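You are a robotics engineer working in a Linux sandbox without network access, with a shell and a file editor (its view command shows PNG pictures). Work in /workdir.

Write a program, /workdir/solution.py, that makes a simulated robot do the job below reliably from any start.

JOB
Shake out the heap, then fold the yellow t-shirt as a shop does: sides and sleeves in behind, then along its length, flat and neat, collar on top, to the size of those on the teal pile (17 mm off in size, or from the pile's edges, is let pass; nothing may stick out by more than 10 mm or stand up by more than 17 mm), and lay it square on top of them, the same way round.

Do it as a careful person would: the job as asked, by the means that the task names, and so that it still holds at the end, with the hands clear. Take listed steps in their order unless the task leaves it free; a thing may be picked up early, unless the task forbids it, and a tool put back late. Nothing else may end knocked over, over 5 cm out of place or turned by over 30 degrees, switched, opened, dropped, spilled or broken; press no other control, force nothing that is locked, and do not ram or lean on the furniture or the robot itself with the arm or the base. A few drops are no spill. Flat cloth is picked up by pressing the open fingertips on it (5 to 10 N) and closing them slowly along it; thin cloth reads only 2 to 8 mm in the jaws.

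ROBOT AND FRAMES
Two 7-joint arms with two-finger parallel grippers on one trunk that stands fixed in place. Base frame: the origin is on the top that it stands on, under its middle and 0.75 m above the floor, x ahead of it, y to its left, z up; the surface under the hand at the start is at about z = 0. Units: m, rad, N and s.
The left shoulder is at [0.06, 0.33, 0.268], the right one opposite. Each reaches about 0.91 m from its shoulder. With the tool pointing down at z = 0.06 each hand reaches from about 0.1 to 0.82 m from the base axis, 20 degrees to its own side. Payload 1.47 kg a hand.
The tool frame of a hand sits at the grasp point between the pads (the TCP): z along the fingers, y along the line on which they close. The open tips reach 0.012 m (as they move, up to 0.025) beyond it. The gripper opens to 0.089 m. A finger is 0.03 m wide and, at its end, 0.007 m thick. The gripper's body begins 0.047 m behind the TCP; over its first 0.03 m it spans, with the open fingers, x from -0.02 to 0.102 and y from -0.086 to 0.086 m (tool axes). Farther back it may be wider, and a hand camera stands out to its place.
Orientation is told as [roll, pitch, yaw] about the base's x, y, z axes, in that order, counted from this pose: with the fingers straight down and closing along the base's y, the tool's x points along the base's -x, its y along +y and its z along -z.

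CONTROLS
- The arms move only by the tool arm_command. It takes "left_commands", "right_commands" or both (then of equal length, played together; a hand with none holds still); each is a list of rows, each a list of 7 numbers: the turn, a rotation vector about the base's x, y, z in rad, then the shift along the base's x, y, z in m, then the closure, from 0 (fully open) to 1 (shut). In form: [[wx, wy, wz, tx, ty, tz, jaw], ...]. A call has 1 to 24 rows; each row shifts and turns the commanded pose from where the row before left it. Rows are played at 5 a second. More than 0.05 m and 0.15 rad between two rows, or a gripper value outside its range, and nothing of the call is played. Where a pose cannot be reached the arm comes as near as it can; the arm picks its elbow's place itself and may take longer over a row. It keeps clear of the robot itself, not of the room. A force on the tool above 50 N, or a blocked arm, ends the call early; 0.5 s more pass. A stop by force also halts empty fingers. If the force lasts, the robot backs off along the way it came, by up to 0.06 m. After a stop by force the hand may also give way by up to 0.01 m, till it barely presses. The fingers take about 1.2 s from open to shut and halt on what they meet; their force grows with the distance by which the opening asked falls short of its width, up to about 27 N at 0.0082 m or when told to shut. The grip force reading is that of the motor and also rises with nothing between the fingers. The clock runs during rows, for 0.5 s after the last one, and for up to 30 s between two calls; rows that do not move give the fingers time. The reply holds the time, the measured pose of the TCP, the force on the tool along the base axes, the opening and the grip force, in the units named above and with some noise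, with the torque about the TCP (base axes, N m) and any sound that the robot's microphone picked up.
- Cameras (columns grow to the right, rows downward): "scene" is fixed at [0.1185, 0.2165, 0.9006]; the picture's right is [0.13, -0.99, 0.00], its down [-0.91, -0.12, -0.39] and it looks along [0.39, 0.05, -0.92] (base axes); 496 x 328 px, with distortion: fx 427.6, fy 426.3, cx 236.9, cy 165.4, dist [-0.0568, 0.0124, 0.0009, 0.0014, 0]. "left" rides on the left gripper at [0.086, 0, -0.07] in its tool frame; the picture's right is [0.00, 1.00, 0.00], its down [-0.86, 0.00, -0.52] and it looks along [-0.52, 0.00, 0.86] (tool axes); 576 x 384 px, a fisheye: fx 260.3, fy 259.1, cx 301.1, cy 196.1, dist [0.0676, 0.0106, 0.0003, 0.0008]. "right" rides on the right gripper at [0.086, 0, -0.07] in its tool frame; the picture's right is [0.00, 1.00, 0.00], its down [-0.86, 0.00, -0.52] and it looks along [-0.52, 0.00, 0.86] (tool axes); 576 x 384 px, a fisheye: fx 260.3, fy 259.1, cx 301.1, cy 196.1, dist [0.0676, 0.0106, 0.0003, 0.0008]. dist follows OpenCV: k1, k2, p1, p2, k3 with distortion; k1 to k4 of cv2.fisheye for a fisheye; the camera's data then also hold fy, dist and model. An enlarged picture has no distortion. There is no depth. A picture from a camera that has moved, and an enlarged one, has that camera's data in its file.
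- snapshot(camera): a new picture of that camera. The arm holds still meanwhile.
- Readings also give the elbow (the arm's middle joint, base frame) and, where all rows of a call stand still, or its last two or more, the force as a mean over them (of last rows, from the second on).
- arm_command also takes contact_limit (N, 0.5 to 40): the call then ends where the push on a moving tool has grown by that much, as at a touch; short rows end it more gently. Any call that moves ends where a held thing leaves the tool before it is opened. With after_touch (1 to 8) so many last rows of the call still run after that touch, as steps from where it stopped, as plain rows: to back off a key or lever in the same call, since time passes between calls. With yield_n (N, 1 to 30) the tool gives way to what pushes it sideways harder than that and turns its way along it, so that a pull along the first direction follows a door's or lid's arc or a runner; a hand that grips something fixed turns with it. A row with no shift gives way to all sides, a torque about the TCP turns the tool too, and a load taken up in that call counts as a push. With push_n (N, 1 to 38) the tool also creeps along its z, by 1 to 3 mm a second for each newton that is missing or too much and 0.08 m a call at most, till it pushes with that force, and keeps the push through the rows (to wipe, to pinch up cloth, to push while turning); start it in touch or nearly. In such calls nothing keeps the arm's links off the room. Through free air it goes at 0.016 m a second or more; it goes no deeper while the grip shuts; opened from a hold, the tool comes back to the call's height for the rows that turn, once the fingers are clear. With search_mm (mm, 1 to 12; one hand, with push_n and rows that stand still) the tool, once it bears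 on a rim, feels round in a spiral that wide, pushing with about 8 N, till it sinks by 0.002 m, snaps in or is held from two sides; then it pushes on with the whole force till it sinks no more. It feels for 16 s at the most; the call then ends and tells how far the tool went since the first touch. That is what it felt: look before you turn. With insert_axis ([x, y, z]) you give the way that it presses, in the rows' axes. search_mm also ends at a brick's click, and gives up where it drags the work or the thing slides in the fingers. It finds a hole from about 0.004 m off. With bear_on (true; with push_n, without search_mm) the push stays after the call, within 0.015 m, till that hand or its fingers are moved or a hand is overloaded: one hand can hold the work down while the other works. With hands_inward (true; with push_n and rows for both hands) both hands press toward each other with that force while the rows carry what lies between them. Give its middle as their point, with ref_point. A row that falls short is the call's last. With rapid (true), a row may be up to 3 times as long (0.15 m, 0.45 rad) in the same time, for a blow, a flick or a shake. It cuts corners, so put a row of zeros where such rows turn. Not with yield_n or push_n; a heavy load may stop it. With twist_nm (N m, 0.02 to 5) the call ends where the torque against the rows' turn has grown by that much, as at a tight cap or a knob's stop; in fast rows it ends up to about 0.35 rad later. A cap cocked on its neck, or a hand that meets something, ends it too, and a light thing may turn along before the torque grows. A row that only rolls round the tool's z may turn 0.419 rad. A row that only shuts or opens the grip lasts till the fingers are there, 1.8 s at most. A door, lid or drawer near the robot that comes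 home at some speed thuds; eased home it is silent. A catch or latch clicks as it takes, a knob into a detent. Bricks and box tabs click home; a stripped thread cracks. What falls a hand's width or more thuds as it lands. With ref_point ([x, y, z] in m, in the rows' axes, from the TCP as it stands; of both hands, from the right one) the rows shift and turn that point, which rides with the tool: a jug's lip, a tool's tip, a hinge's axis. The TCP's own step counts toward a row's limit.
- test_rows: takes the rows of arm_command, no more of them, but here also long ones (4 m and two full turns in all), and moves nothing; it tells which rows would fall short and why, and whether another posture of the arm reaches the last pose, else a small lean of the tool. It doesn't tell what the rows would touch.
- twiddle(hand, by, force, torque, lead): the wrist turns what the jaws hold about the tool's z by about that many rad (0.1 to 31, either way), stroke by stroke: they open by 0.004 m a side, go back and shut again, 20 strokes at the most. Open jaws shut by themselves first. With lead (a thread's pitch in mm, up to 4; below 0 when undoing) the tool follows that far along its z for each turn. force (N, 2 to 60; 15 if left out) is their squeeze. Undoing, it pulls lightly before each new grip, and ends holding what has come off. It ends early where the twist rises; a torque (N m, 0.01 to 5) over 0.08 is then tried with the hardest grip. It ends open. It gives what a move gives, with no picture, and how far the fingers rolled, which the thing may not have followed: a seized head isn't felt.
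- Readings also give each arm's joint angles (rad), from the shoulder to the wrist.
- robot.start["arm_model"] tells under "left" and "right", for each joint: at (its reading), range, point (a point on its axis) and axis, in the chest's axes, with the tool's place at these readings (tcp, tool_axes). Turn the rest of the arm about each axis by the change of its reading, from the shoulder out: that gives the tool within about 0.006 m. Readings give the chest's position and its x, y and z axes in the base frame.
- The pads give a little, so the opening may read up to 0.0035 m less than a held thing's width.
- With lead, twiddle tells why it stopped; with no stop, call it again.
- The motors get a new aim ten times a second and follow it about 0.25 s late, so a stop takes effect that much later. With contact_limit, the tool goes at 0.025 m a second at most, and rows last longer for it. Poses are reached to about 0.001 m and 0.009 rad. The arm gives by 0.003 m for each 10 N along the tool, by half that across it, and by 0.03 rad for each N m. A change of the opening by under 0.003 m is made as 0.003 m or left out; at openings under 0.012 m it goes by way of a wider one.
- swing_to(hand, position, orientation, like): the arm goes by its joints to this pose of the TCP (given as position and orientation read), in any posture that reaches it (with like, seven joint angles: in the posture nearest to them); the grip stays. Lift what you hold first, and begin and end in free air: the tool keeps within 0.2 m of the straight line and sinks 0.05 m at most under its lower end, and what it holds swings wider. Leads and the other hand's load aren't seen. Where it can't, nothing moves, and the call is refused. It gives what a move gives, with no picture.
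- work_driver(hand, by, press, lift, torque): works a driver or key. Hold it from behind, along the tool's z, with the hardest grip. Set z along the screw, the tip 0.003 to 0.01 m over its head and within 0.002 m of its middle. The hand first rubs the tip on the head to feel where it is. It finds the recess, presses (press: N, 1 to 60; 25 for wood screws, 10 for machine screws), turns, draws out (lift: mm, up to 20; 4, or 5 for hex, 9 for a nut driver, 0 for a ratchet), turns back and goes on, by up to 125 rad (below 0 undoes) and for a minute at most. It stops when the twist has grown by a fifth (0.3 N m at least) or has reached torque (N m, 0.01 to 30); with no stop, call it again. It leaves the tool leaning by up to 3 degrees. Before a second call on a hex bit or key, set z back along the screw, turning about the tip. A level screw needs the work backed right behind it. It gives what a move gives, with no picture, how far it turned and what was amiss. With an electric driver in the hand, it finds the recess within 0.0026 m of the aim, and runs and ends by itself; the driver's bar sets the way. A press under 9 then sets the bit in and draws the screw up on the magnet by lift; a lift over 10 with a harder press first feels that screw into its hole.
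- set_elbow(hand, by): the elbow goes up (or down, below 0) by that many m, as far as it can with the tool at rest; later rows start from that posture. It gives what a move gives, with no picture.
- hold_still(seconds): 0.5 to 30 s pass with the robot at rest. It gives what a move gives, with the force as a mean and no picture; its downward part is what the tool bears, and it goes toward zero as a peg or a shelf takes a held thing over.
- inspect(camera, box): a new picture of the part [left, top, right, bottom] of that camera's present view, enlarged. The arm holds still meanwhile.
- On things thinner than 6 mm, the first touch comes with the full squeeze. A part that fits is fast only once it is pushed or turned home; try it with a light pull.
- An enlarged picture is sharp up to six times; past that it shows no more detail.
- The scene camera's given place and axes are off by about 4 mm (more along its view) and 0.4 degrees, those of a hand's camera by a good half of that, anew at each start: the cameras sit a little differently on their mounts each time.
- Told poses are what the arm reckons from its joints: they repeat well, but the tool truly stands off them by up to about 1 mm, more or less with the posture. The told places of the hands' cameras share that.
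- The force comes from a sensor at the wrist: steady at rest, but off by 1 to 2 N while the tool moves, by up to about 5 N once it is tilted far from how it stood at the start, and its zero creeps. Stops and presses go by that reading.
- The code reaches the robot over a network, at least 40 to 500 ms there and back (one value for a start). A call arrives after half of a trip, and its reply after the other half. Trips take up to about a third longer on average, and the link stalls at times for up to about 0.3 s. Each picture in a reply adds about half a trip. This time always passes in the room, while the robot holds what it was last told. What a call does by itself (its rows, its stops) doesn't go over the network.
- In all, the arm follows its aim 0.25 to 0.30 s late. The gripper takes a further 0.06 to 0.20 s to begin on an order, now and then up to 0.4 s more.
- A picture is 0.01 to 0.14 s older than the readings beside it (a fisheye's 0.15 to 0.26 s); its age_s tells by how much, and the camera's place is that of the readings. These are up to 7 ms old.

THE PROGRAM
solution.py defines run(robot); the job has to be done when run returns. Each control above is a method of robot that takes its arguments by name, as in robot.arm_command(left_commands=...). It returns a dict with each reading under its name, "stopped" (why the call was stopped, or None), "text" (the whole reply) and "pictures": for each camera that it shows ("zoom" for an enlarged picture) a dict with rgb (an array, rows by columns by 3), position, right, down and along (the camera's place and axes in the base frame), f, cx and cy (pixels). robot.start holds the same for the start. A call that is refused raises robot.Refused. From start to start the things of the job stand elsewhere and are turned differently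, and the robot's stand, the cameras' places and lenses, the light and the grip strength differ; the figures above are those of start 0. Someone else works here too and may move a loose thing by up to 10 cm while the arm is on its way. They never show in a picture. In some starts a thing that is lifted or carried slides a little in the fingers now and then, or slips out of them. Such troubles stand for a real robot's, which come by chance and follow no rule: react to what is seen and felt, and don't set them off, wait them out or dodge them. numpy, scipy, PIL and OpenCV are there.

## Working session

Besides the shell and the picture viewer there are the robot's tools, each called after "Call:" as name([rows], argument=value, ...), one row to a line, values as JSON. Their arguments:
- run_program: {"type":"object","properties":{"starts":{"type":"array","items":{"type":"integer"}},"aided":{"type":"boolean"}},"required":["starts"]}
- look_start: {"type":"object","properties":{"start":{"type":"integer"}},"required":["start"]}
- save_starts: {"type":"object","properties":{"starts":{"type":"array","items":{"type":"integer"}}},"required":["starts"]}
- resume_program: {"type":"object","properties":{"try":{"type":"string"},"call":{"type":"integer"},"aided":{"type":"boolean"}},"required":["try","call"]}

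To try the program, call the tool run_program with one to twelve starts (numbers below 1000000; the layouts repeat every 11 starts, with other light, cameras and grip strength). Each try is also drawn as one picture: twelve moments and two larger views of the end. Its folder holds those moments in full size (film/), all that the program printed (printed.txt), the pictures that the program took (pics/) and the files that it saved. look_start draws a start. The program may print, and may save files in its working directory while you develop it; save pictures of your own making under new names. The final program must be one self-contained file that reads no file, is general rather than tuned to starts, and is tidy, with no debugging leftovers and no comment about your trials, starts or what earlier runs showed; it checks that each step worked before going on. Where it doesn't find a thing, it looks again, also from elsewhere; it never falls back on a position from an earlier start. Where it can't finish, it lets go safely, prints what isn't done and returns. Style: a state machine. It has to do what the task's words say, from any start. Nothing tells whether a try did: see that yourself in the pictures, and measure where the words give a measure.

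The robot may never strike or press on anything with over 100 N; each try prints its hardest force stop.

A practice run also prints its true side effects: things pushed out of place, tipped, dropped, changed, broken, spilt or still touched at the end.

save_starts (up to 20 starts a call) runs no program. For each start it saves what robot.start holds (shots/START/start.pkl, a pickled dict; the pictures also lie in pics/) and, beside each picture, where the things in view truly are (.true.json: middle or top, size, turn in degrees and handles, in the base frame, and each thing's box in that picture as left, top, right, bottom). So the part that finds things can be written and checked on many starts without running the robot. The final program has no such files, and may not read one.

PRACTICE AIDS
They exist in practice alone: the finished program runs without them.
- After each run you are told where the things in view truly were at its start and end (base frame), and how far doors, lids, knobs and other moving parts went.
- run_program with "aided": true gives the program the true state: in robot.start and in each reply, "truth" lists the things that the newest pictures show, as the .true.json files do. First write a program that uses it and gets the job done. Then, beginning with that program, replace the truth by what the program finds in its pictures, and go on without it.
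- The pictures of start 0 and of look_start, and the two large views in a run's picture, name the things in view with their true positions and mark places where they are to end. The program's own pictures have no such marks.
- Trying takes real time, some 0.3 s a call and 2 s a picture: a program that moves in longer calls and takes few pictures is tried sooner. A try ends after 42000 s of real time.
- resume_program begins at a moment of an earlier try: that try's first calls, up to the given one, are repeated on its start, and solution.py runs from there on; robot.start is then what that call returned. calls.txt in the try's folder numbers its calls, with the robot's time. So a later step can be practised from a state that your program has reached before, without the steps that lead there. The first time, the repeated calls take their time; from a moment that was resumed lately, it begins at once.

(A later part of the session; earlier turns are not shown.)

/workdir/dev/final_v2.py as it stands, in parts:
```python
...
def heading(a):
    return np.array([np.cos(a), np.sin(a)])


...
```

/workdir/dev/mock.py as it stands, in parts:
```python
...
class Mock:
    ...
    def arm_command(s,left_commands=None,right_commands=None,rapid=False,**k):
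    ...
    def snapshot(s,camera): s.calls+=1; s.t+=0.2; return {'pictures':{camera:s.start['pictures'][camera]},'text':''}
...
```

Call:
run_program(starts=[312,313,314,315,316,317,318,319,320,321,322,323], aided=false)

```text
start 312: the program ran to its end; ended at 574 s after 350 calls; force stops 0; side effects: none; picture: runs/031_start312/film.png
truly, at the start (base frame, m): yellow t-shirt middle [0.501, 0.291, 0.032], its own corners (two of the hem, then the upper outer ends) [[0.516, 0.369, 0.001], [0.506, 0.297, 0.001], [0.393, 0.267, 0.001], [0.589, 0.325, 0.001]], the middle of its top edge [0.459, 0.215, 0.005], 21% lying open; letter e tile middle [0.575, 0.388, 0.626], turned -90.0 degrees; letter a tile middle [0.575, 0.339, 0.626], turned -90.0 degrees; letter e tile middle [0.575, 0.241, 0.626], turned -90.0 degrees; letter m tile middle [0.575, 0.29, 0.626], turned -90.0 degrees; letter tray middle [0.625, 0.29, 0.614], turned -90.0 degrees; folded teal t-shirt middle [0.234, 0.075, 0.031], turned -56.0 degrees; folded teal t-shirt middle [0.238, 0.073, 0.01], turned -56.0 degrees
truly, at the end (base frame, m): yellow t-shirt middle [0.418, -0.464, 0.023], its own corners (two of the hem, then the upper outer ends) [[0.315, -0.471, 0.002], [0.326, -0.494, 0.054], [0.507, -0.406, 0.042], [0.362, -0.442, 0.001]], the middle of its top edge [0.434, -0.502, 0.021], 24% lying open; folded teal t-shirt middle [0.234, 0.075, 0.031], turned -56.0 degrees; folded teal t-shirt middle [0.238, 0.073, 0.01], turned -56.0 degrees; green tea towel middle [0.339, -0.809, 0.021], its own corners [[0.424, -0.912, 0.007], [0.305, -0.827, 0.001], [0.237, -0.726, 0.035], [0.452, -0.847, 0.018]], 19% lying open; letter e tile middle [0.575, 0.241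, 0.626], turned -90.0 degrees
SHAKE_OUT: the cloth has slipped out of a hand
SHAKE_OUT: an arm cannot reach its way
SHAKE_OUT: an arm cannot reach its way
SHAKE_OUT: an arm cannot reach its way
SHAKE_OUT: an arm cannot reach its way
SHAKE_OUT: an arm cannot reach its way
SHAKE_OUT: an arm cannot reach its way
SHAKE_OUT: an arm cannot reach its way
SHAKE_OUT: an arm cannot reach its way
SHAKE_OUT: an arm cannot reach its way
SHAKE_OUT: an arm cannot reach its way
SHAKE_OUT: an arm cannot reach its way
SHAKE_OUT: an arm cannot reach its way
Not done: the shirt is not folded and on the pile; it got as far as SHAKE_OUT

start 313: the program ran to its end; ended at 248 s after 165 calls; force stops 0; side effects: none; picture: runs/031_start313/film.png
truly, at the start (base frame, m): yellow t-shirt middle [0.502, 0.26, 0.032], its own corners (two of the hem, then the upper outer ends) [[0.527, 0.335, 0.001], [0.507, 0.265, 0.001], [0.392, 0.251, 0.001], [0.593, 0.282, 0.001]], the middle of its top edge [0.449, 0.191, 0.005], 20% lying open; folded teal t-shirt middle [0.228, 0.081, 0.031], turned -90.0 degrees; folded teal t-shirt middle [0.233, 0.08, 0.01], turned -90.0 degrees
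truly, at the end (base frame, m): yellow t-shirt middle [0.217, 0.084, 0.054], its own corners (two of the hem, then the upper outer ends) [[0.308, 0.096, 0.052], [0.307, 0.051, 0.046], [0.265, 0.076, 0.047], [0.257, 0.044, 0.064]], the middle of its top edge [0.321, 0.085, 0.044], 27% lying open; folded teal t-shirt middle [0.228, 0.081, 0.031], turned -90.0 degrees; folded teal t-shirt middle [0.233, 0.08, 0.01], turned -90.0 degrees; green tea towel middle [0.338, -0.809, 0.021], its own corners [[0.424, -0.912, 0.007], [0.305, -0.827, 0.001], [0.236, -0.726, 0.035], [0.451, -0.847, 0.018]], 19% lying open
The shirt lies folded on the pile.

start 314: the program ran to its end; ended at 300 s after 189 calls; force stops 0; side effects: none; picture: runs/031_start314/film.png
truly, at the start (base frame, m): yellow t-shirt middle [0.441, 0.341, 0.032], its own corners (two of the hem, then the upper outer ends) [[0.449, 0.42, 0.001], [0.445, 0.347, 0.001], [0.335, 0.308, 0.001], [0.525, 0.383, 0.001]], the middle of its top edge [0.405, 0.262, 0.005], 21% lying open; letter a tile middle [0.525, 0.389, 0.626], turned -90.0 degrees; cookie stamp block middle [0.575, 0.07, 0.632], turned -90.0 degrees; letter m tile middle [0.525, 0.34, 0.626], turned -90.0 degrees; letter tray middle [0.575, 0.34, 0.614], turned -90.0 degrees; folded teal t-shirt middle [0.199, 0.102, 0.031], turned -101.0 degrees; letter e tile middle [0.525, 0.291, 0.626], turned -90.0 degrees; letter v tile middle [0.525, 0.242, 0.626], turned -90.0 degrees; folded teal t-shirt middle [0.203, 0.093, 0.01], turned -101.0 degrees
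truly, at the end (base frame, m): yellow t-shirt middle [0.188, 0.106, 0.054], its own corners (two of the hem, then the upper outer ends) [[0.286, 0.109, 0.053], [0.257, 0.035, 0.046], [0.208, 0.047, 0.054], [0.223, 0.059, 0.068]], the middle of its top edge [0.303, 0.102, 0.044], 27% lying open; folded teal t-shirt middle [0.199, 0.102, 0.031], turned -101.0 degrees; folded teal t-shirt middle [0.203, 0.093, 0.01], turned -101.0 degrees; green tea towel middle [0.289, -0.759, 0.021], its own corners [[0.374, -0.862, 0.007], [0.255, -0.777, 0.001], [0.187, -0.676, 0.035], [0.402, -0.797, 0.018]], 19% lying open; letter v tile middle [0.525, 0.242, 0.626], turned -90.0 degrees; letter e tile middle [0.525, 0.291, 0.626], turned -90.0 degrees
The shirt lies folded on the pile.

start 315: the program ran to its end; ended at 469 s after 256 calls; force stops 0; side effects: none; picture: runs/031_start315/film.png
truly, at the start (base frame, m): yellow t-shirt middle [0.52, 0.322, 0.032], its own corners (two of the hem, then the upper outer ends) [[0.505, 0.4, 0.001], [0.522, 0.329, 0.001], [0.428, 0.261, 0.001], [0.589, 0.387, 0.001]], the middle of its top edge [0.508, 0.236, 0.005], 20% lying open; cookie stamp block middle [0.625, 0.02, 0.632], turned -90.0 degrees; letter v tile middle [0.575, 0.192, 0.626], turned -90.0 degrees; letter e tile middle [0.575, 0.241, 0.626], turned -90.0 degrees; letter m tile middle [0.575, 0.29, 0.626], turned -90.0 degrees; letter tray middle [0.625, 0.29, 0.614], turned -90.0 degrees; folded teal t-shirt middle [0.214, 0.094, 0.031], turned -76.0 degrees; letter e tile middle [0.575, 0.388, 0.626], turned -90.0 degrees; folded teal t-shirt middle [0.219, 0.098, 0.01], turned -76.0 degrees; letter a tile middle [0.575, 0.339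, 0.626], turned -90.0 degrees
truly, at the end (base frame, m): yellow t-shirt middle [0.203, 0.093, 0.053], its own corners (two of the hem, then the upper outer ends) [[0.289, 0.13, 0.051], [0.313, 0.057, 0.049], [0.223, 0.102, 0.047], [0.258, 0.085, 0.053]], the middle of its top edge [0.309, 0.11, 0.043], 28% lying open; folded teal t-shirt middle [0.214, 0.094, 0.031], turned -76.0 degrees; folded teal t-shirt middle [0.219, 0.098, 0.01], turned -76.0 degrees; letter v tile middle [0.575, 0.192, 0.626], turned -90.0 degrees; green tea towel middle [0.338, -0.809, 0.021], its own corners [[0.424, -0.912, 0.007], [0.305, -0.827, 0.001], [0.236, -0.726, 0.035], [0.451, -0.847, 0.018]], 19% lying open; letter e tile middle [0.575, 0.241, 0.626], turned -90.0 degrees
The shirt lies folded on the pile.

start 316: the program ran to its end; ended at 337 s after 187 calls; force stops 0; side effects: none; picture: runs/031_start316/film.png
truly, at the start (base frame, m): yellow t-shirt middle [0.46, 0.289, 0.032], its own corners (two of the hem, then the upper outer ends) [[0.453, 0.368, 0.001], [0.464, 0.296, 0.001], [0.363, 0.237, 0.001], [0.536, 0.346, 0.001]], the middle of its top edge [0.44, 0.205, 0.005], 21% lying open; folded teal t-shirt middle [0.2, 0.062, 0.031], turned -76.0 degrees; folded teal t-shirt middle [0.206, 0.066, 0.01], turned -76.0 degrees; letter tray middle [0.625, 0.29, 0.614], turned -90.0 degrees
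truly, at the end (base frame, m): yellow t-shirt middle [0.191, 0.063, 0.053], its own corners (two of the hem, then the upper outer ends) [[0.266, 0.116, 0.056], [0.292, 0.042, 0.047], [0.22, 0.08, 0.047], [0.218, 0.029, 0.064]], the middle of its top edge [0.297, 0.099, 0.043], 28% lying open; folded teal t-shirt middle [0.2, 0.062, 0.031], turned -76.0 degrees; folded teal t-shirt middle [0.206, 0.066, 0.01], turned -76.0 degrees; green tea towel middle [0.338, -0.809, 0.021], its own corners [[0.424, -0.912, 0.007], [0.305, -0.827, 0.001], [0.236, -0.726, 0.035], [0.451, -0.847, 0.018]], 19% lying open
The shirt lies folded on the pile.

start 317: the program ran to its end; ended at 524 s after 330 calls; force stops 0; side effects: none; picture: runs/031_start317/film.png
truly, at the start (base frame, m): yellow t-shirt middle [0.498, 0.285, 0.032], its own corners (two of the hem, then the upper outer ends) [[0.499, 0.364, 0.001], [0.502, 0.291, 0.001], [0.396, 0.242, 0.001], [0.578, 0.334, 0.001]], the middle of its top edge [0.47, 0.202, 0.005], 20% lying open; letter v tile middle [0.575, 0.192, 0.626], turned -90.0 degrees; folded teal t-shirt middle [0.229, 0.044, 0.031], turned -79.0 degrees; letter e tile middle [0.575, 0.241, 0.626], turned -90.0 degrees; folded teal t-shirt middle [0.235, 0.049, 0.01], turned -79.0 degrees; letter h tile middle [0.625, 0.241, 0.626], turned 90.0 degrees; letter m tile middle [0.575, 0.29, 0.626], turned -90.0 degrees; letter tray middle [0.625, 0.29, 0.614], turned -90.0 degrees
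truly, at the end (base frame, m): yellow t-shirt middle [0.218, 0.045, 0.053], its own corners (two of the hem, then the upper outer ends) [[0.308, 0.082, 0.05], [0.318, 0.019, 0.049], [0.246, 0.053, 0.051], [0.26, 0.055, 0.06]], the middle of its top edge [0.329, 0.069, 0.043], 28% lying open; folded teal t-shirt middle [0.229, 0.044, 0.031], turned -79.0 degrees; folded teal t-shirt middle [0.235, 0.049, 0.01], turned -79.0 degrees; letter v tile middle [0.575, 0.192, 0.626], turned -90.0 degrees; green tea towel middle [0.339, -0.809, 0.021], its own corners [[0.424, -0.912, 0.007], [0.305, -0.827, 0.001], [0.237, -0.726, 0.035], [0.452, -0.847, 0.018]], 19% lying open; letter e tile middle [0.575, 0.241, 0.626], turned -90.0 degrees
The shirt lies folded on the pile.

start 318: the program ran to its end; ended at 338 s after 194 calls; force stops 0; side effects: none; picture: runs/031_start318/film.png
truly, at the start (base frame, m): yellow t-shirt middle [0.51, 0.271, 0.032], its own corners (two of the hem, then the upper outer ends) [[0.51, 0.35, 0.001], [0.514, 0.277, 0.001], [0.409, 0.226, 0.001], [0.59, 0.322, 0.001]], the middle of its top edge [0.483, 0.188, 0.005], 21% lying open; folded teal t-shirt middle [0.258, 0.041, 0.031], turned -121.0 degrees; folded teal t-shirt middle [0.258, 0.042, 0.01], turned -121.0 degrees
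truly, at the end (base frame, m): yellow t-shirt middle [0.25, 0.046, 0.054], its own corners (two of the hem, then the upper outer ends) [[0.339, 0.007, 0.053], [0.31, -0.039, 0.048], [0.294, 0.029, 0.049], [0.266, -0.008, 0.062]], the middle of its top edge [0.348, 0.003, 0.045], 27% lying open; folded teal t-shirt middle [0.258, 0.041, 0.031], turned -121.0 degrees; folded teal t-shirt middle [0.258, 0.042, 0.01], turned -121.0 degrees; green tea towel middle [0.339, -0.809, 0.021], its own corners [[0.424, -0.912, 0.007], [0.305, -0.827, 0.001], [0.237, -0.726, 0.035], [0.452, -0.847, 0.018]], 19% lying open
The shirt lies folded on the pile.

start 319: the program ran to its end; ended at 282 s after 168 calls; force stops 0; side effects: none; picture: runs/031_start319/film.png
truly, at the start (base frame, m): yellow t-shirt middle [0.442, 0.292, 0.032], its own corners (two of the hem, then the upper outer ends) [[0.461, 0.369, 0.001], [0.447, 0.297, 0.001], [0.333, 0.274, 0.001], [0.532, 0.321, 0.001]], the middle of its top edge [0.395, 0.218, 0.005], 21% lying open; letter e tile middle [0.575, 0.241, 0.626], turned -90.0 degrees; folded teal t-shirt middle [0.214, 0.06, 0.031], turned -91.0 degrees; letter a tile middle [0.575, 0.339, 0.626], turned -90.0 degrees; folded teal t-shirt middle [0.218, 0.058, 0.01], turned -91.0 degrees; letter m tile middle [0.575, 0.29, 0.626], turned -90.0 degrees; letter tray middle [0.625, 0.29, 0.614], turned -90.0 degrees
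truly, at the end (base frame, m): yellow t-shirt middle [0.207, 0.06, 0.053], its own corners (two of the hem, then the upper outer ends) [[0.303, 0.092, 0.05], [0.292, 0.024, 0.05], [0.233, 0.073, 0.052], [0.265, 0.02, 0.061]], the middle of its top edge [0.322, 0.061, 0.043], 29% lying open; folded teal t-shirt middle [0.214, 0.06, 0.031], turned -91.0 degrees; folded teal t-shirt middle [0.218, 0.058, 0.01], turned -91.0 degrees; green tea towel middle [0.339, -0.809, 0.021], its own corners [[0.424, -0.912, 0.007], [0.305, -0.827, 0.001], [0.237, -0.726, 0.035], [0.452, -0.847, 0.018]], 19% lying open; letter e tile middle [0.575, 0.241, 0.626], turned -90.0 degrees
The shirt lies folded on the pile.

start 320: the program ran to its end; ended at 262 s after 169 calls; force stops 0; side effects: none; picture: runs/031_start320/film.png
truly, at the start (base frame, m): yellow t-shirt middle [0.497, 0.276, 0.032], its own corners (two of the hem, then the upper outer ends) [[0.49, 0.355, 0.001], [0.501, 0.283, 0.001], [0.4, 0.224, 0.001], [0.573, 0.334, 0.001]], the middle of its top edge [0.477, 0.192, 0.005], 21% lying open; folded teal t-shirt middle [0.2, 0.134, 0.031], turned -78.0 degrees; folded teal t-shirt middle [0.206, 0.139, 0.01], turned -78.0 degrees; letter v tile middle [0.575, 0.192, 0.626], turned -90.0 degrees; letter tray middle [0.625, 0.29, 0.614], turned -90.0 degrees; letter e tile middle [0.575, 0.241, 0.626], turned -90.0 degrees
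truly, at the end (base frame, m): yellow t-shirt middle [0.182, 0.133, 0.055], its own corners (two of the hem, then the upper outer ends) [[0.265, 0.19, 0.05], [0.253, 0.098, 0.051], [0.225, 0.161, 0.054], [0.243, 0.104, 0.068]], the middle of its top edge [0.292, 0.164, 0.043], 28% lying open; folded teal t-shirt middle [0.2, 0.134, 0.031], turned -78.0 degrees; folded teal t-shirt middle [0.206, 0.139, 0.01], turned -78.0 degrees; letter v tile middle [0.575, 0.192, 0.626], turned -90.0 degrees; green tea towel middle [0.339, -0.809, 0.021], its own corners [[0.424, -0.912, 0.007], [0.305, -0.827, 0.001], [0.237, -0.726, 0.035], [0.452, -0.847, 0.018]], 19% lying open; letter e tile middle [0.575, 0.241, 0.626], turned -90.0 degrees
The shirt lies folded on the pile.

start 321: the program ran to its end; ended at 255 s after 162 calls; force stops 0; side effects: none; picture: runs/031_start321/film.png
truly, at the start (base frame, m): yellow t-shirt middle [0.495, 0.302, 0.032], its own corners (two of the hem, then the upper outer ends) [[0.503, 0.381, 0.001], [0.499, 0.308, 0.001], [0.389, 0.269, 0.001], [0.579, 0.343, 0.001]], the middle of its top edge [0.459, 0.223, 0.005], 21% lying open; folded teal t-shirt middle [0.206, 0.067, 0.031], turned -76.0 degrees; folded teal t-shirt middle [0.212, 0.071, 0.01], turned -76.0 degrees
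truly, at the end (base frame, m): yellow t-shirt middle [0.2, 0.065, 0.054], its own corners (two of the hem, then the upper outer ends) [[0.274, 0.106, 0.061], [0.301, 0.049, 0.048], [0.245, 0.062, 0.046], [0.244, 0.02, 0.065]], the middle of its top edge [0.303, 0.104, 0.044], 27% lying open; folded teal t-shirt middle [0.206, 0.067, 0.031], turned -76.0 degrees; folded teal t-shirt middle [0.212, 0.071, 0.01], turned -76.0 degrees; green tea towel middle [0.339, -0.809, 0.021], its own corners [[0.424, -0.912, 0.007], [0.305, -0.827, 0.001], [0.237, -0.726, 0.035], [0.452, -0.847, 0.018]], 19% lying open
The shirt lies folded on the pile.

start 322: the program ran to its end; ended at 260 s after 173 calls; force stops 0; side effects: none; picture: runs/031_start322/film.png
truly, at the start (base frame, m): yellow t-shirt middle [0.467, 0.27, 0.032], its own corners (two of the hem, then the upper outer ends) [[0.433, 0.342, 0.001], [0.468, 0.277, 0.001], [0.393, 0.187, 0.001], [0.518, 0.349, 0.001]], the middle of its top edge [0.477, 0.183, 0.005], 20% lying open; folded teal t-shirt middle [0.21, 0.049, 0.031], turned -60.0 degrees; folded teal t-shirt middle [0.214, 0.046, 0.01], turned -60.0 degrees
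truly, at the end (base frame, m): yellow t-shirt middle [0.203, 0.045, 0.054], its own corners (two of the hem, then the upper outer ends) [[0.276, 0.107, 0.05], [0.306, 0.066, 0.049], [0.214, 0.079, 0.053], [0.264, 0.058, 0.062]], the middle of its top edge [0.308, 0.079, 0.045], 27% lying open; folded teal t-shirt middle [0.21, 0.049, 0.031], turned -60.0 degrees; folded teal t-shirt middle [0.214, 0.046, 0.01], turned -60.0 degrees; green tea towel middle [0.338, -0.809, 0.021], its own corners [[0.424, -0.912, 0.007], [0.305, -0.827, 0.001], [0.236, -0.726, 0.035], [0.451, -0.847, 0.018]], 19% lying open
The shirt lies folded on the pile.

start 323: the program ran to its end; ended at 265 s after 163 calls; force stops 0; side effects: none; picture: runs/031_start323/film.png
truly, at the start (base frame, m): yellow t-shirt middle [0.501, 0.291, 0.032], its own corners (two of the hem, then the upper outer ends) [[0.516, 0.369, 0.001], [0.506, 0.296, 0.001], [0.394, 0.267, 0.001], [0.589, 0.325, 0.001]], the middle of its top edge [0.459, 0.215, 0.005], 21% lying open; folded teal t-shirt middle [0.235, 0.075, 0.031], turned -57.0 degrees; folded teal t-shirt middle [0.238, 0.073, 0.01], turned -57.0 degrees
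truly, at the end (base frame, m): yellow t-shirt middle [0.23, 0.073, 0.053], its own corners (two of the hem, then the upper outer ends) [[0.293, 0.165, 0.05], [0.323, 0.102, 0.048], [0.247, 0.107, 0.047], [0.299, 0.051, 0.064]], the middle of its top edge [0.319, 0.132, 0.043], 27% lying open; folded teal t-shirt middle [0.235, 0.075, 0.031], turned -56.0 degrees; folded teal t-shirt middle [0.238, 0.073, 0.01], turned -57.0 degrees; green tea towel middle [0.338, -0.809, 0.021], its own corners [[0.424, -0.912, 0.007], [0.305, -0.827, 0.001], [0.236, -0.726, 0.035], [0.451, -0.847, 0.018]], 19% lying open
The shirt lies folded on the pile.
```

```bash
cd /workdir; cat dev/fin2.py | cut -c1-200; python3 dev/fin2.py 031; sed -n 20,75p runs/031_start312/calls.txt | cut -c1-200
```

```text
"""fin2.py RUN [starts]: last inspection of a log-free run, against the true pile"""
from tp import *
ims=[];lab=[]
for d in runs(sys.argv[1]):
    n=int(d.split('start')[1])
    if sys.argv[2:] and str(n) not in sys.argv[2:]: continue
    th=[t for c in('scene','left','right') for t in json.load(open(f'/workdir/shots/{n%11}/pics/000_{c}.true.json'))['things'] if t['name'].startswith('folded') and t['centre'][2]>0.02][0]
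    ax=Axes(np.array(th['centre'][:2]),heading(np.radians(th['yaw']+90))); V=[load(f,0.0888) for f in pics(d,'left')[-4:]]; level(V)
    P=find_patch(V,Grid(*TABLE),0.044,yellowness)
    try:
        R=Result(Sight(V,P,None),Box(ax,.229,.189,1,None),0.042); o=R.outline
        print(n,'%.0fx%.0f'%tuple(R.box.size*1e3),'edges',np.round(1e3*(np.r_[-o.min(0),o.max(0)]-[.1145,.0945]*2)).astype(int),'turn %.1f'%np.degrees(wrap(angle(R.box.axes.up)-angle(ax.up))),'out %.0
    except Exception as e: print(n,'no result',repr(e)[:60])
    g=RGrid(ax,0.15,0.125,0.001); im=paint(V[:1],g,0.052)
    if P: dots(im,g,P.outline[::2],(0,0,255))
    for s in(-1,1):
        cv2.line(im,px(g,ax.point(-.3,s*.0945)),px(g,ax.point(.3,s*.0945)),(255,255,255),1); cv2.line(im,px(g,ax.point(s*.1145,-.3)),px(g,ax.point(s*.1145,.3)),(255,255,255),1)
    ims.append(im); lab.append(str(n))
mont(ims,'/workdir/view/a.png',min(6,len(ims)),250 if len(ims)>4 else 360,lab)
312 198x145 edges [-356  -51  325    7] turn 0.2 out 14 thick 42 peak 66 ['its size is off by 44 mm', "it is off the pile's edges by 325 mm", 'a part sticks out by 14 mm', 'a part stands up by 25 mm', 'its front does not lie on top the right way round']
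313 228x188 edges [ 2 -7 -4  5] turn 1.7 out 4 thick 23 peak 29 []
314 233x196 edges [0 1 0 8] turn 5.3 out 7 thick 22 peak 32 []
315 229x198 edges [ 2  2 -2  6] turn -0.1 out 6 thick 23 peak 32 []
316 232x195 edges [0 2 5 9] turn 4.9 out 7 thick 22 peak 31 []
317 232x196 edges [ 4 -1 -2 12] turn 2.9 out 2 thick 22 peak 31 []
318 226x197 edges [ 0  4 -3  4] turn -0.5 out 6 thick 23 peak 30 []
319 235x200 edges [ 3  2  3 10] turn 1.0 out 4 thick 22 peak 28 []
320 232x198 edges [ 9 -3 -5 14] turn 3.7 out 6 thick 21 peak 32 []
321 230x192 edges [-4  0  3  6] turn 2.9 out 3 thick 23 peak 31 []
322 230x192 edges [ 1  6  1 -4] turn -1.0 out 6 thick 24 peak 29 []
323 228x192 edges [-4 -2  4  4] turn -0.5 out 4 thick 21 peak 27 []
20 31.4 s arm_command
21 32.8 s hold_still
22 33.1 s snapshot
23 34.6 s arm_command
24 36.0 s hold_still
25 36.4 s snapshot
26 38.5 s arm_command
27 40.2 s swing_to
28 41.9 s swing_to
29 43.5 s swing_to
30 45.2 s swing_to
31 46.8 s swing_to
32 48.5 s arm_command
33 49.9 s hold_still
34 50.2 s snapshot
35 51.8 s arm_command
36 53.2 s hold_still
37 53.6 s snapshot
38 55.0 s arm_command
39 56.5 s hold_still
40 56.8 s snapshot
41 61.6 s arm_command
42 62.0 s snapshot
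43 62.6 s snapshot
44 66.1 s arm_command
45 71.2 s arm_command
46 78.8 s arm_command
47 82.1 s arm_command
48 85.7 s arm_command
49 88.8 s arm_command
50 91.4 s arm_command
51 93.0 s swing_to
52 94.5 s swing_to
53 96.3 s swing_to
54 97.8 s swing_to
55 99.5 s swing_to
56 100.8 s arm_command
57 102.5 s swing_to
58 104.0 s swing_to
59 105.6 s swing_to
60 107.2 s swing_to
61 108.7 s swing_to
62 111.0 s arm_command
63 112.4 s hold_still
64 112.8 s snapshot
65 115.3 s arm_command
66 116.7 s hold_still
67 117.1 s snapshot
68 118.8 s arm_command
69 120.2 s hold_still
70 120.6 s snapshot
71 124.2 s arm_command
72 125.4 s arm_command
73 127.9 s arm_command
74 129.5 s arm_command
75 131.4 s arm_command
```

View /workdir/runs/031_start312/film.png

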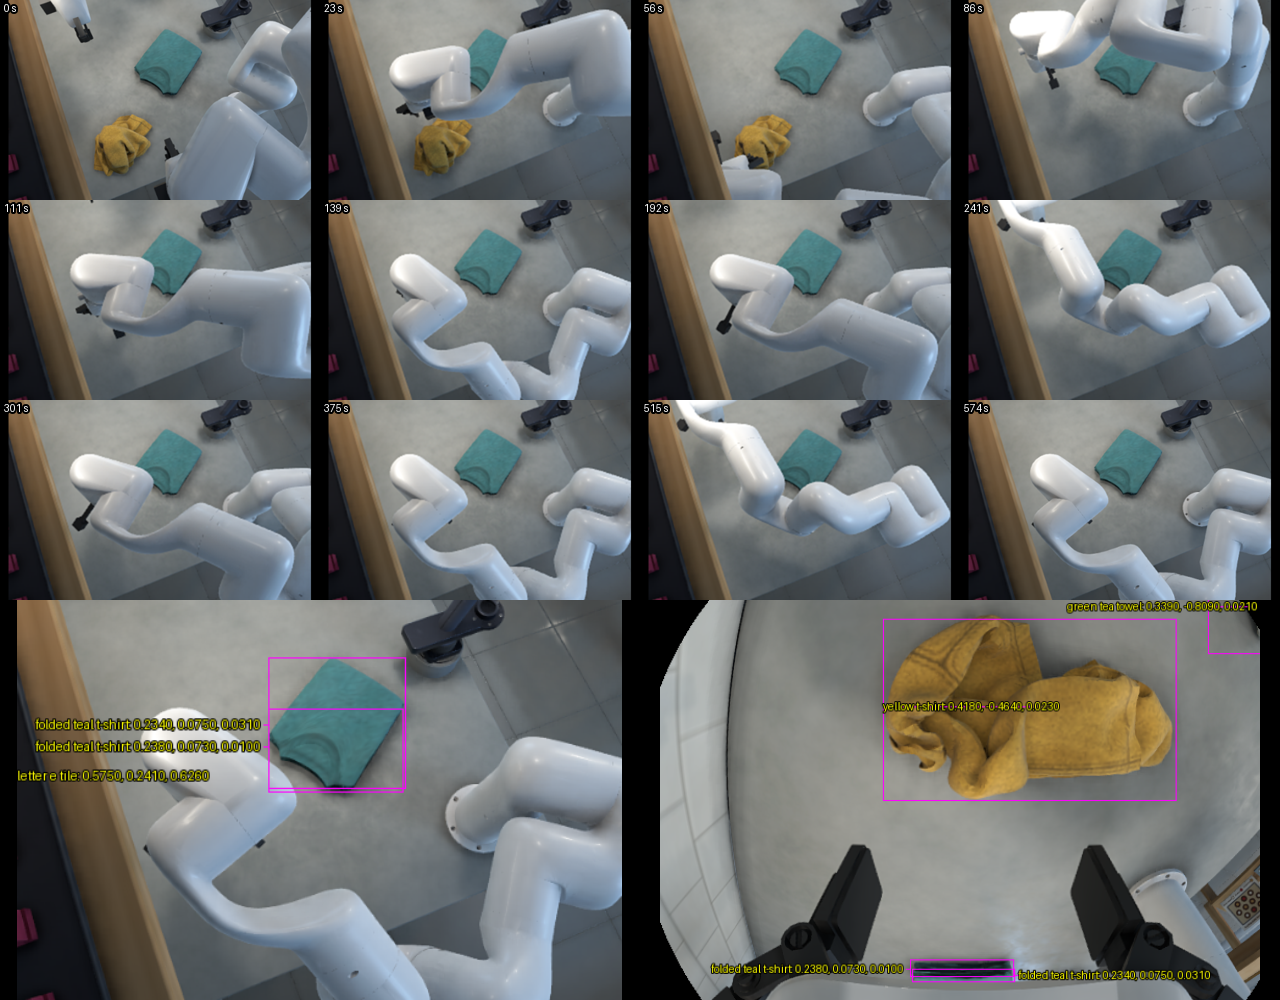

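View /workdir/view/a.png

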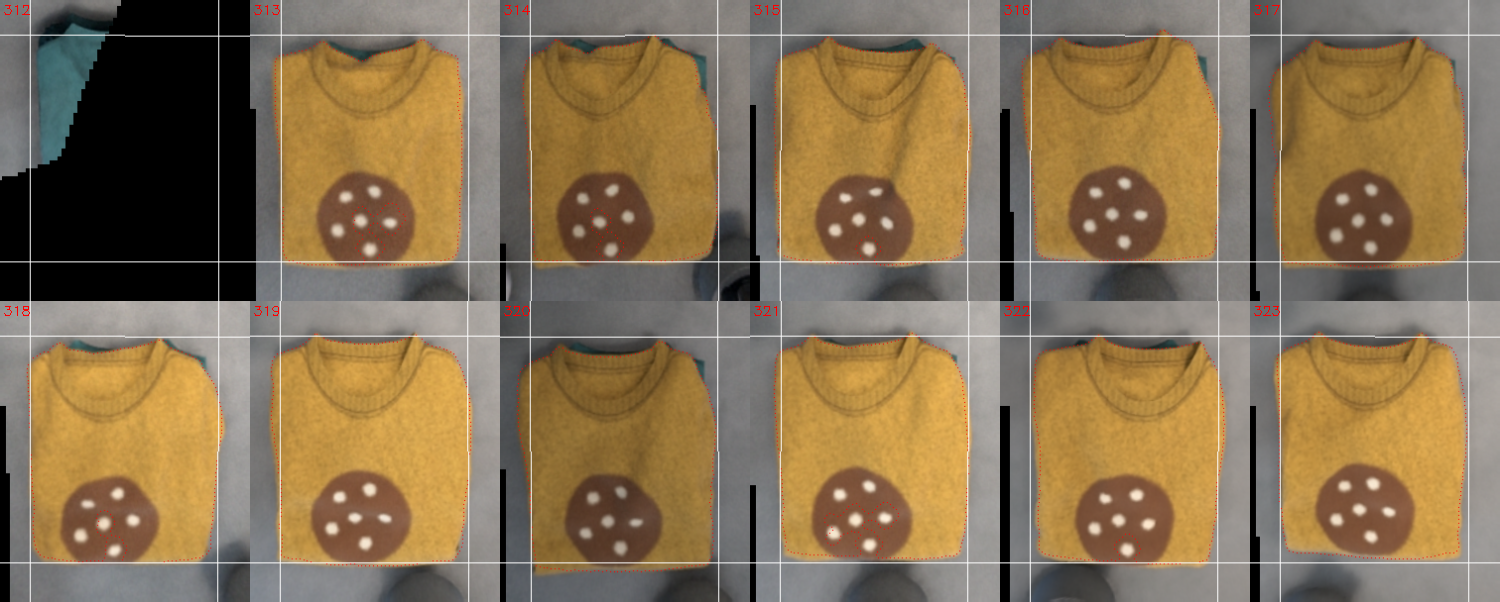

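```bash
cd /workdir; python3 - <<'E'
import glob,re
for d in sorted(glob.glob('runs/03[01]_start*')):
    L=[l.split() for l in open(d+'/calls.txt') if re.match(r'\d+ ',l)]
    t=[float(l[1]) for l in L]; k=[l[3] for l in L]
    # pinches follow two snapshots in a row
    P=[i+1 for i in range(1,len(k)-1) if k[i]=='snapshot' and k[i-1]=='snapshot']
    i=P[0]; print(d[5:],'after pinch:',*['%.1f'%(t[j]-t[j-1]) for j in range(i,i+6)],'| pinches at',*['%.0f'%t[p] for p in P])
E
ls runs/031_start312/pics | head -24 | tr '\n' ' '; ls runs/031_start312/film
```

```text
030_start300 after pinch: 3.1 4.3 8.0 2.3 2.3 3.7 | pinches at 66 111 145 197
030_start301 after pinch: 3.3 4.2 7.4 3.1 1.7 4.5 | pinches at 58 110 152 195 228 282
030_start302 after pinch: 3.1 4.7 7.4 3.0 1.5 5.0 | pinches at 54 99 133 184
030_start303 after pinch: 3.2 4.2 6.4 3.1 2.2 4.5 | pinches at 58 111 145 195
030_start304 after pinch: 3.8 5.1 7.6 2.4 1.7 4.6 | pinches at 55 103 139 195
030_start305 after pinch: 3.1 4.8 7.4 3.0 2.2 4.5 | pinches at 53 99 132 181
030_start306 after pinch: 3.4 5.2 7.3 3.2 1.8 4.6 | pinches at 61 116 152 208
030_start307 after pinch: 3.5 5.1 7.5 3.2 2.5 4.0 | pinches at 61 111 150 204
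030_start308 after pinch: 3.2 5.2 7.3 3.1 2.4 4.6 | pinches at 58 107 141 192
030_start309 after pinch: 3.3 4.9 6.4 3.2 2.4 4.0 | pinches at 64 112 149 203
030_start310 after pinch: 3.5 5.4 6.8 3.4 2.5 4.0 | pinches at 68 121 161 222
030_start311 after pinch: 3.3 4.5 7.4 3.2 2.4 4.7 | pinches at 64 116 152 209
031_start312 after pinch: 3.5 5.1 7.6 3.3 3.6 3.1 | pinches at 66
031_start313 after pinch: 3.0 5.4 7.3 2.9 2.2 4.3 | pinches at 52 100 132 177
031_start314 after pinch: 3.1 5.0 7.2 2.2 2.3 3.6 | pinches at 57 105 139 190
031_start315 after pinch: 3.4 5.2 7.4 3.2 2.4 4.0 | pinches at 65 116 152 211
031_start316 after pinch: 3.4 4.9 7.7 2.4 2.4 4.6 | pinches at 63 118 154 212
031_start317 after pinch: 3.1 4.8 6.4 2.2 1.6 4.6 | pinches at 52 100 133 184
031_start318 after pinch: 3.2 5.1 7.3 3.1 1.7 4.5 | pinches at 42 96 130 183
031_start319 after pinch: 3.2 5.3 7.7 2.5 1.8 3.7 | pinches at 58 111 147 202
031_start320 after pinch: 3.0 4.9 7.2 2.3 1.4 4.4 | pinches at 58 106 140 189
031_start321 after pinch: 3.1 4.8 7.3 3.0 2.1 3.8 | pinches at 55 102 132 184
031_start322 after pinch: 3.0 4.5 6.5 3.0 1.4 4.5 | pinches at 63 105 137 190
031_start323 after pinch: 3.5 5.4 7.3 3.1 2.3 4.5 | pinches at 61 108 141 192
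000_left.json 000_left.png 000_right.json 000_right.png 000_scene.json 000_scene.png 009_left.json 009_left.png 012_left.json 012_left.png 016_left.json 016_left.png 024_left.json 024_left.png 027_left.json 027_left.png 031_left.json 031_left.png 042_left.json 042_left.png 046_left.json 046_left.png 050_left.json 050_left.png 00_0s.png
01_23s.png
02_56s.png
03_86s.png
04_111s.png
05_139s.png
06_192s.png
07_241s.png
08_301s.png
09_375s.png
10_515s.png
11_574s.png
```

```bash
cd /workdir; cat > solution.py <<'E'
import numpy as np
def run(robot):
    s = robot.start
    for h in ('left', 'right'):
        print(h, np.round(s[h + '_position'], 3), 'gap', s[h + '_finger_gap'], 'grip', s[h + '_grasp_force'], 'F', s[h + '_force'], np.round(s[h + '_joint angles'], 2))
    print(s['stopped'], s['text'][:300])
    robot.snapshot(camera='left'); robot.snapshot(camera='right')
E
```

```text
(no output)
```

Call:
resume_program(try="031_start312", call=45)

```text
start 312: the program ran to its end; ended at 72 s after 2 calls; force stops 0; side effects: child tee is still touched; picture: runs/032_start312/film.png
truly, at the start (base frame, m): yellow t-shirt middle [0.501, 0.291, 0.032], its own corners (two of the hem, then the upper outer ends) [[0.516, 0.369, 0.001], [0.506, 0.297, 0.001], [0.393, 0.267, 0.001], [0.589, 0.325, 0.001]], the middle of its top edge [0.459, 0.215, 0.005], 21% lying open; letter e tile middle [0.575, 0.388, 0.626], turned -90.0 degrees; letter a tile middle [0.575, 0.339, 0.626], turned -90.0 degrees; letter e tile middle [0.575, 0.241, 0.626], turned -90.0 degrees; letter m tile middle [0.575, 0.29, 0.626], turned -90.0 degrees; letter tray middle [0.625, 0.29, 0.614], turned -90.0 degrees; folded teal t-shirt middle [0.234, 0.075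, 0.031], turned -56.0 degrees; folded teal t-shirt middle [0.238, 0.073, 0.01], turned -56.0 degrees
truly, at the end (base frame, m): yellow t-shirt middle [0.377, 0.02, 0.251], its own corners (two of the hem, then the upper outer ends) [[0.38, 0.146, 0.079], [0.353, -0.08, 0.113], [0.384, -0.059, 0.386], [0.366, 0.102, 0.401]], the middle of its top edge [0.446, 0.007, 0.206], 17% lying open; letter e tile middle [0.575, 0.241, 0.626], turned -90.0 degrees; letter m tile middle [0.575, 0.29, 0.626], turned -90.0 degrees; letter a tile middle [0.575, 0.339, 0.626], turned -90.0 degrees; letter tray middle [0.625, 0.29, 0.614], turned -90.0 degrees; letter e tile middle [0.575, 0.388, 0.626], turned -90.0 degrees; folded teal t-shirt middle [0.234, 0.075, 0.031], turned -56.0 degrees; folded teal t-shirt middle [0.238, 0.073, 0.01], turned -56.0 degrees
left [0.363 0.123 0.415] gap 0.0044 grip 2.4 F [0.2, 0.0, -0.5] [ 1.04 -0.56 -0.21  2.08 -0.34  1.41  2.44]
right [ 0.362 -0.062  0.414] gap 0.0036 grip 2.8 F [-0.1, 0.4, -0.1] [ 0.87 -0.4  -0.01  1.97 -0.24  1.37  0.63]
None time: 71.2
left_position: [0.3627, 0.1232, 0.4147]
left_orientation: [0.3, -0.005, -1.57]
left_force: [0.2, 0.0, -0.5]
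left_torque: [0.01, 0.01, -0.01]
left_finger_gap: 0.0044
left_grasp_force: 2.4
left_joint angles: [1.04, -0.559, -0.213, 2.075, -0.337, 1.414, 2.438]
left_elbow: [0.013, 0.4321, 0.5
```

Call:
resume_program(try="031_start312", call=46)

```text
start 312: the program ran to its end; ended at 80 s after 2 calls; force stops 0; side effects: child tee is still touched; picture: runs/033_start312/film.png
truly, at the start (base frame, m): yellow t-shirt middle [0.501, 0.291, 0.032], its own corners (two of the hem, then the upper outer ends) [[0.516, 0.369, 0.001], [0.506, 0.297, 0.001], [0.393, 0.267, 0.001], [0.589, 0.325, 0.001]], the middle of its top edge [0.459, 0.215, 0.005], 21% lying open; letter e tile middle [0.575, 0.388, 0.626], turned -90.0 degrees; letter a tile middle [0.575, 0.339, 0.626], turned -90.0 degrees; letter e tile middle [0.575, 0.241, 0.626], turned -90.0 degrees; letter m tile middle [0.575, 0.29, 0.626], turned -90.0 degrees; letter tray middle [0.625, 0.29, 0.614], turned -90.0 degrees; folded teal t-shirt middle [0.234, 0.075, 0.031], turned -56.0 degrees; folded teal t-shirt middle [0.238, 0.073, 0.01], turned -56.0 degrees
truly, at the end (base frame, m): yellow t-shirt middle [0.383, -0.203, 0.162], its own corners (two of the hem, then the upper outer ends) [[0.354, -0.246, 0.001], [0.307, -0.23, 0.11], [0.385, -0.218, 0.385], [0.384, -0.138, 0.001]], the middle of its top edge [0.395, -0.251, 0.17], 10% lying open; letter m tile middle [0.575, 0.29, 0.626], turned -90.0 degrees; letter e tile middle [0.575, 0.241, 0.626], turned -90.0 degrees; letter a tile middle [0.575, 0.339, 0.626], turned -90.0 degrees; letter e tile middle [0.575, 0.388, 0.626], turned -90.0 degrees; letter tray middle [0.625, 0.29, 0.614], turned -90.0 degrees
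left [0.363 0.281 0.414] gap 0.0 grip 7.5 F [-0.1, -0.2, -0.3] [ 0.93 -0.88 -0.37  2.22 -0.46  1.52  2.19]
right [ 0.363 -0.22   0.414] gap 0.0032 grip 2.6 F [-0.4, -0.4, -0.5] [ 0.78 -0.74 -0.2   2.2  -0.31  1.43  0.38]
stopped in row 5 (left hand): the force on the tool changed by as much as was asked; the commanded pose now lies on the row's line, as far along as the tool got time: 78.8
left_position: [0.363, 0.2813, 0.414]
left_orientation: [0.304, 0.0, -1.569]
left_force: [-0.1, -0.2, -0.3]
left_torque: [0.04, -0.04, 0.0]
left_finger_gap: 0.0
left_grasp_force: 7.5
left_joint angles: [0.927, -0.883, -0.367, 2.218, -0.463, 1.52, 2.19]
left_elbow: [-0.042, 0.4981, 0.4921]
```

```bash
cd /workdir; cp dev/final_v2.py solution.py; ls runs | tail -3
```

```text
031_start323
032_start312
033_start312
```

```bash
cd /workdir
cat > solution.py <<'E'
import numpy as np
def run(robot):
    def part(d, n, still=0):
        rows = lambda s: [[0, 0, 0, 0, s * d / n, 0, 1]] * n + [[0, 0, 0, 0, 0, 0, 1]] * still
        r = robot.arm_command(left_commands=rows(1), right_commands=rows(-1))
        print('%.1f sep %.3f' % (r['time'], r['left_position'][1] - r['right_position'][1]), r['left_force'][1], r['right_force'][1], r['left_finger_gap'], r['right_finger_gap'], r['stopped'])
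        return r
    part(0.135, 8, 2)
    for k in range(16):
        r = part(0.0025, 1, 2)
        if min(r['left_finger_gap'], r['right_finger_gap']) < 0.0005: break
E
```

```text
(no output)
```

Call:
resume_program(try="031_start312", call=45)

```text
start 312: the program ran to its end; ended at 92 s after 12 calls; force stops 0; side effects: child tee is still touched; picture: runs/034_start312/film.png
truly, at the start (base frame, m): yellow t-shirt middle [0.501, 0.291, 0.032], its own corners (two of the hem, then the upper outer ends) [[0.516, 0.369, 0.001], [0.506, 0.297, 0.001], [0.393, 0.267, 0.001], [0.589, 0.325, 0.001]], the middle of its top edge [0.459, 0.215, 0.005], 21% lying open; letter e tile middle [0.575, 0.388, 0.626], turned -90.0 degrees; letter a tile middle [0.575, 0.339, 0.626], turned -90.0 degrees; letter e tile middle [0.575, 0.241, 0.626], turned -90.0 degrees; letter m tile middle [0.575, 0.29, 0.626], turned -90.0 degrees; letter tray middle [0.625, 0.29, 0.614], turned -90.0 degrees; folded teal t-shirt middle [0.234, 0.075, 0.031], turned -56.0 degrees; folded teal t-shirt middle [0.238, 0.073, 0.01], turned -56.0 degrees
truly, at the end (base frame, m): yellow t-shirt middle [0.39, -0.287, 0.173], its own corners (two of the hem, then the upper outer ends) [[0.351, -0.364, 0.002], [0.311, -0.324, 0.132], [0.385, -0.223, 0.385], [0.426, -0.282, 0.006]], the middle of its top edge [0.421, -0.322, 0.197], 15% lying open; letter m tile middle [0.575, 0.29, 0.626], turned -90.0 degrees; letter e tile middle [0.575, 0.241, 0.626], turned -90.0 degrees; letter a tile middle [0.575, 0.339, 0.626], turned -90.0 degrees; letter e tile middle [0.575, 0.388, 0.626], turned -90.0 degrees; letter tray middle [0.625, 0.29, 0.614],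 turned -90.0 degrees
74.1 sep 0.455 -0.6 0.6 0.0044 0.0036 None
76.4 sep 0.459 -0.9 0.8 0.0044 0.0036 None
77.9 sep 0.465 -1.0 0.8 0.0044 0.0036 None
79.5 sep 0.470 -0.9 0.9 0.0044 0.0036 None
81.0 sep 0.474 -1.1 0.8 0.0044 0.0036 None
82.5 sep 0.479 -1.4 1.2 0.0044 0.0036 None
84.1 sep 0.484 -1.7 1.7 0.0044 0.0036 None
85.7 sep 0.489 -1.9 2.3 0.0044 0.004 None
87.2 sep 0.494 -2.4 2.4 0.0044 0.004 None
88.8 sep 0.498 -2.9 2.9 0.0044 0.004 None
90.3 sep 0.504 -3.5 3.4 0.0044 0.0044 None
91.8 sep 0.510 -0.1 0.1 0.0 0.0032 stopped in row 3 (left hand): the held thing left the tool; the commanded pose is now the measured one
```

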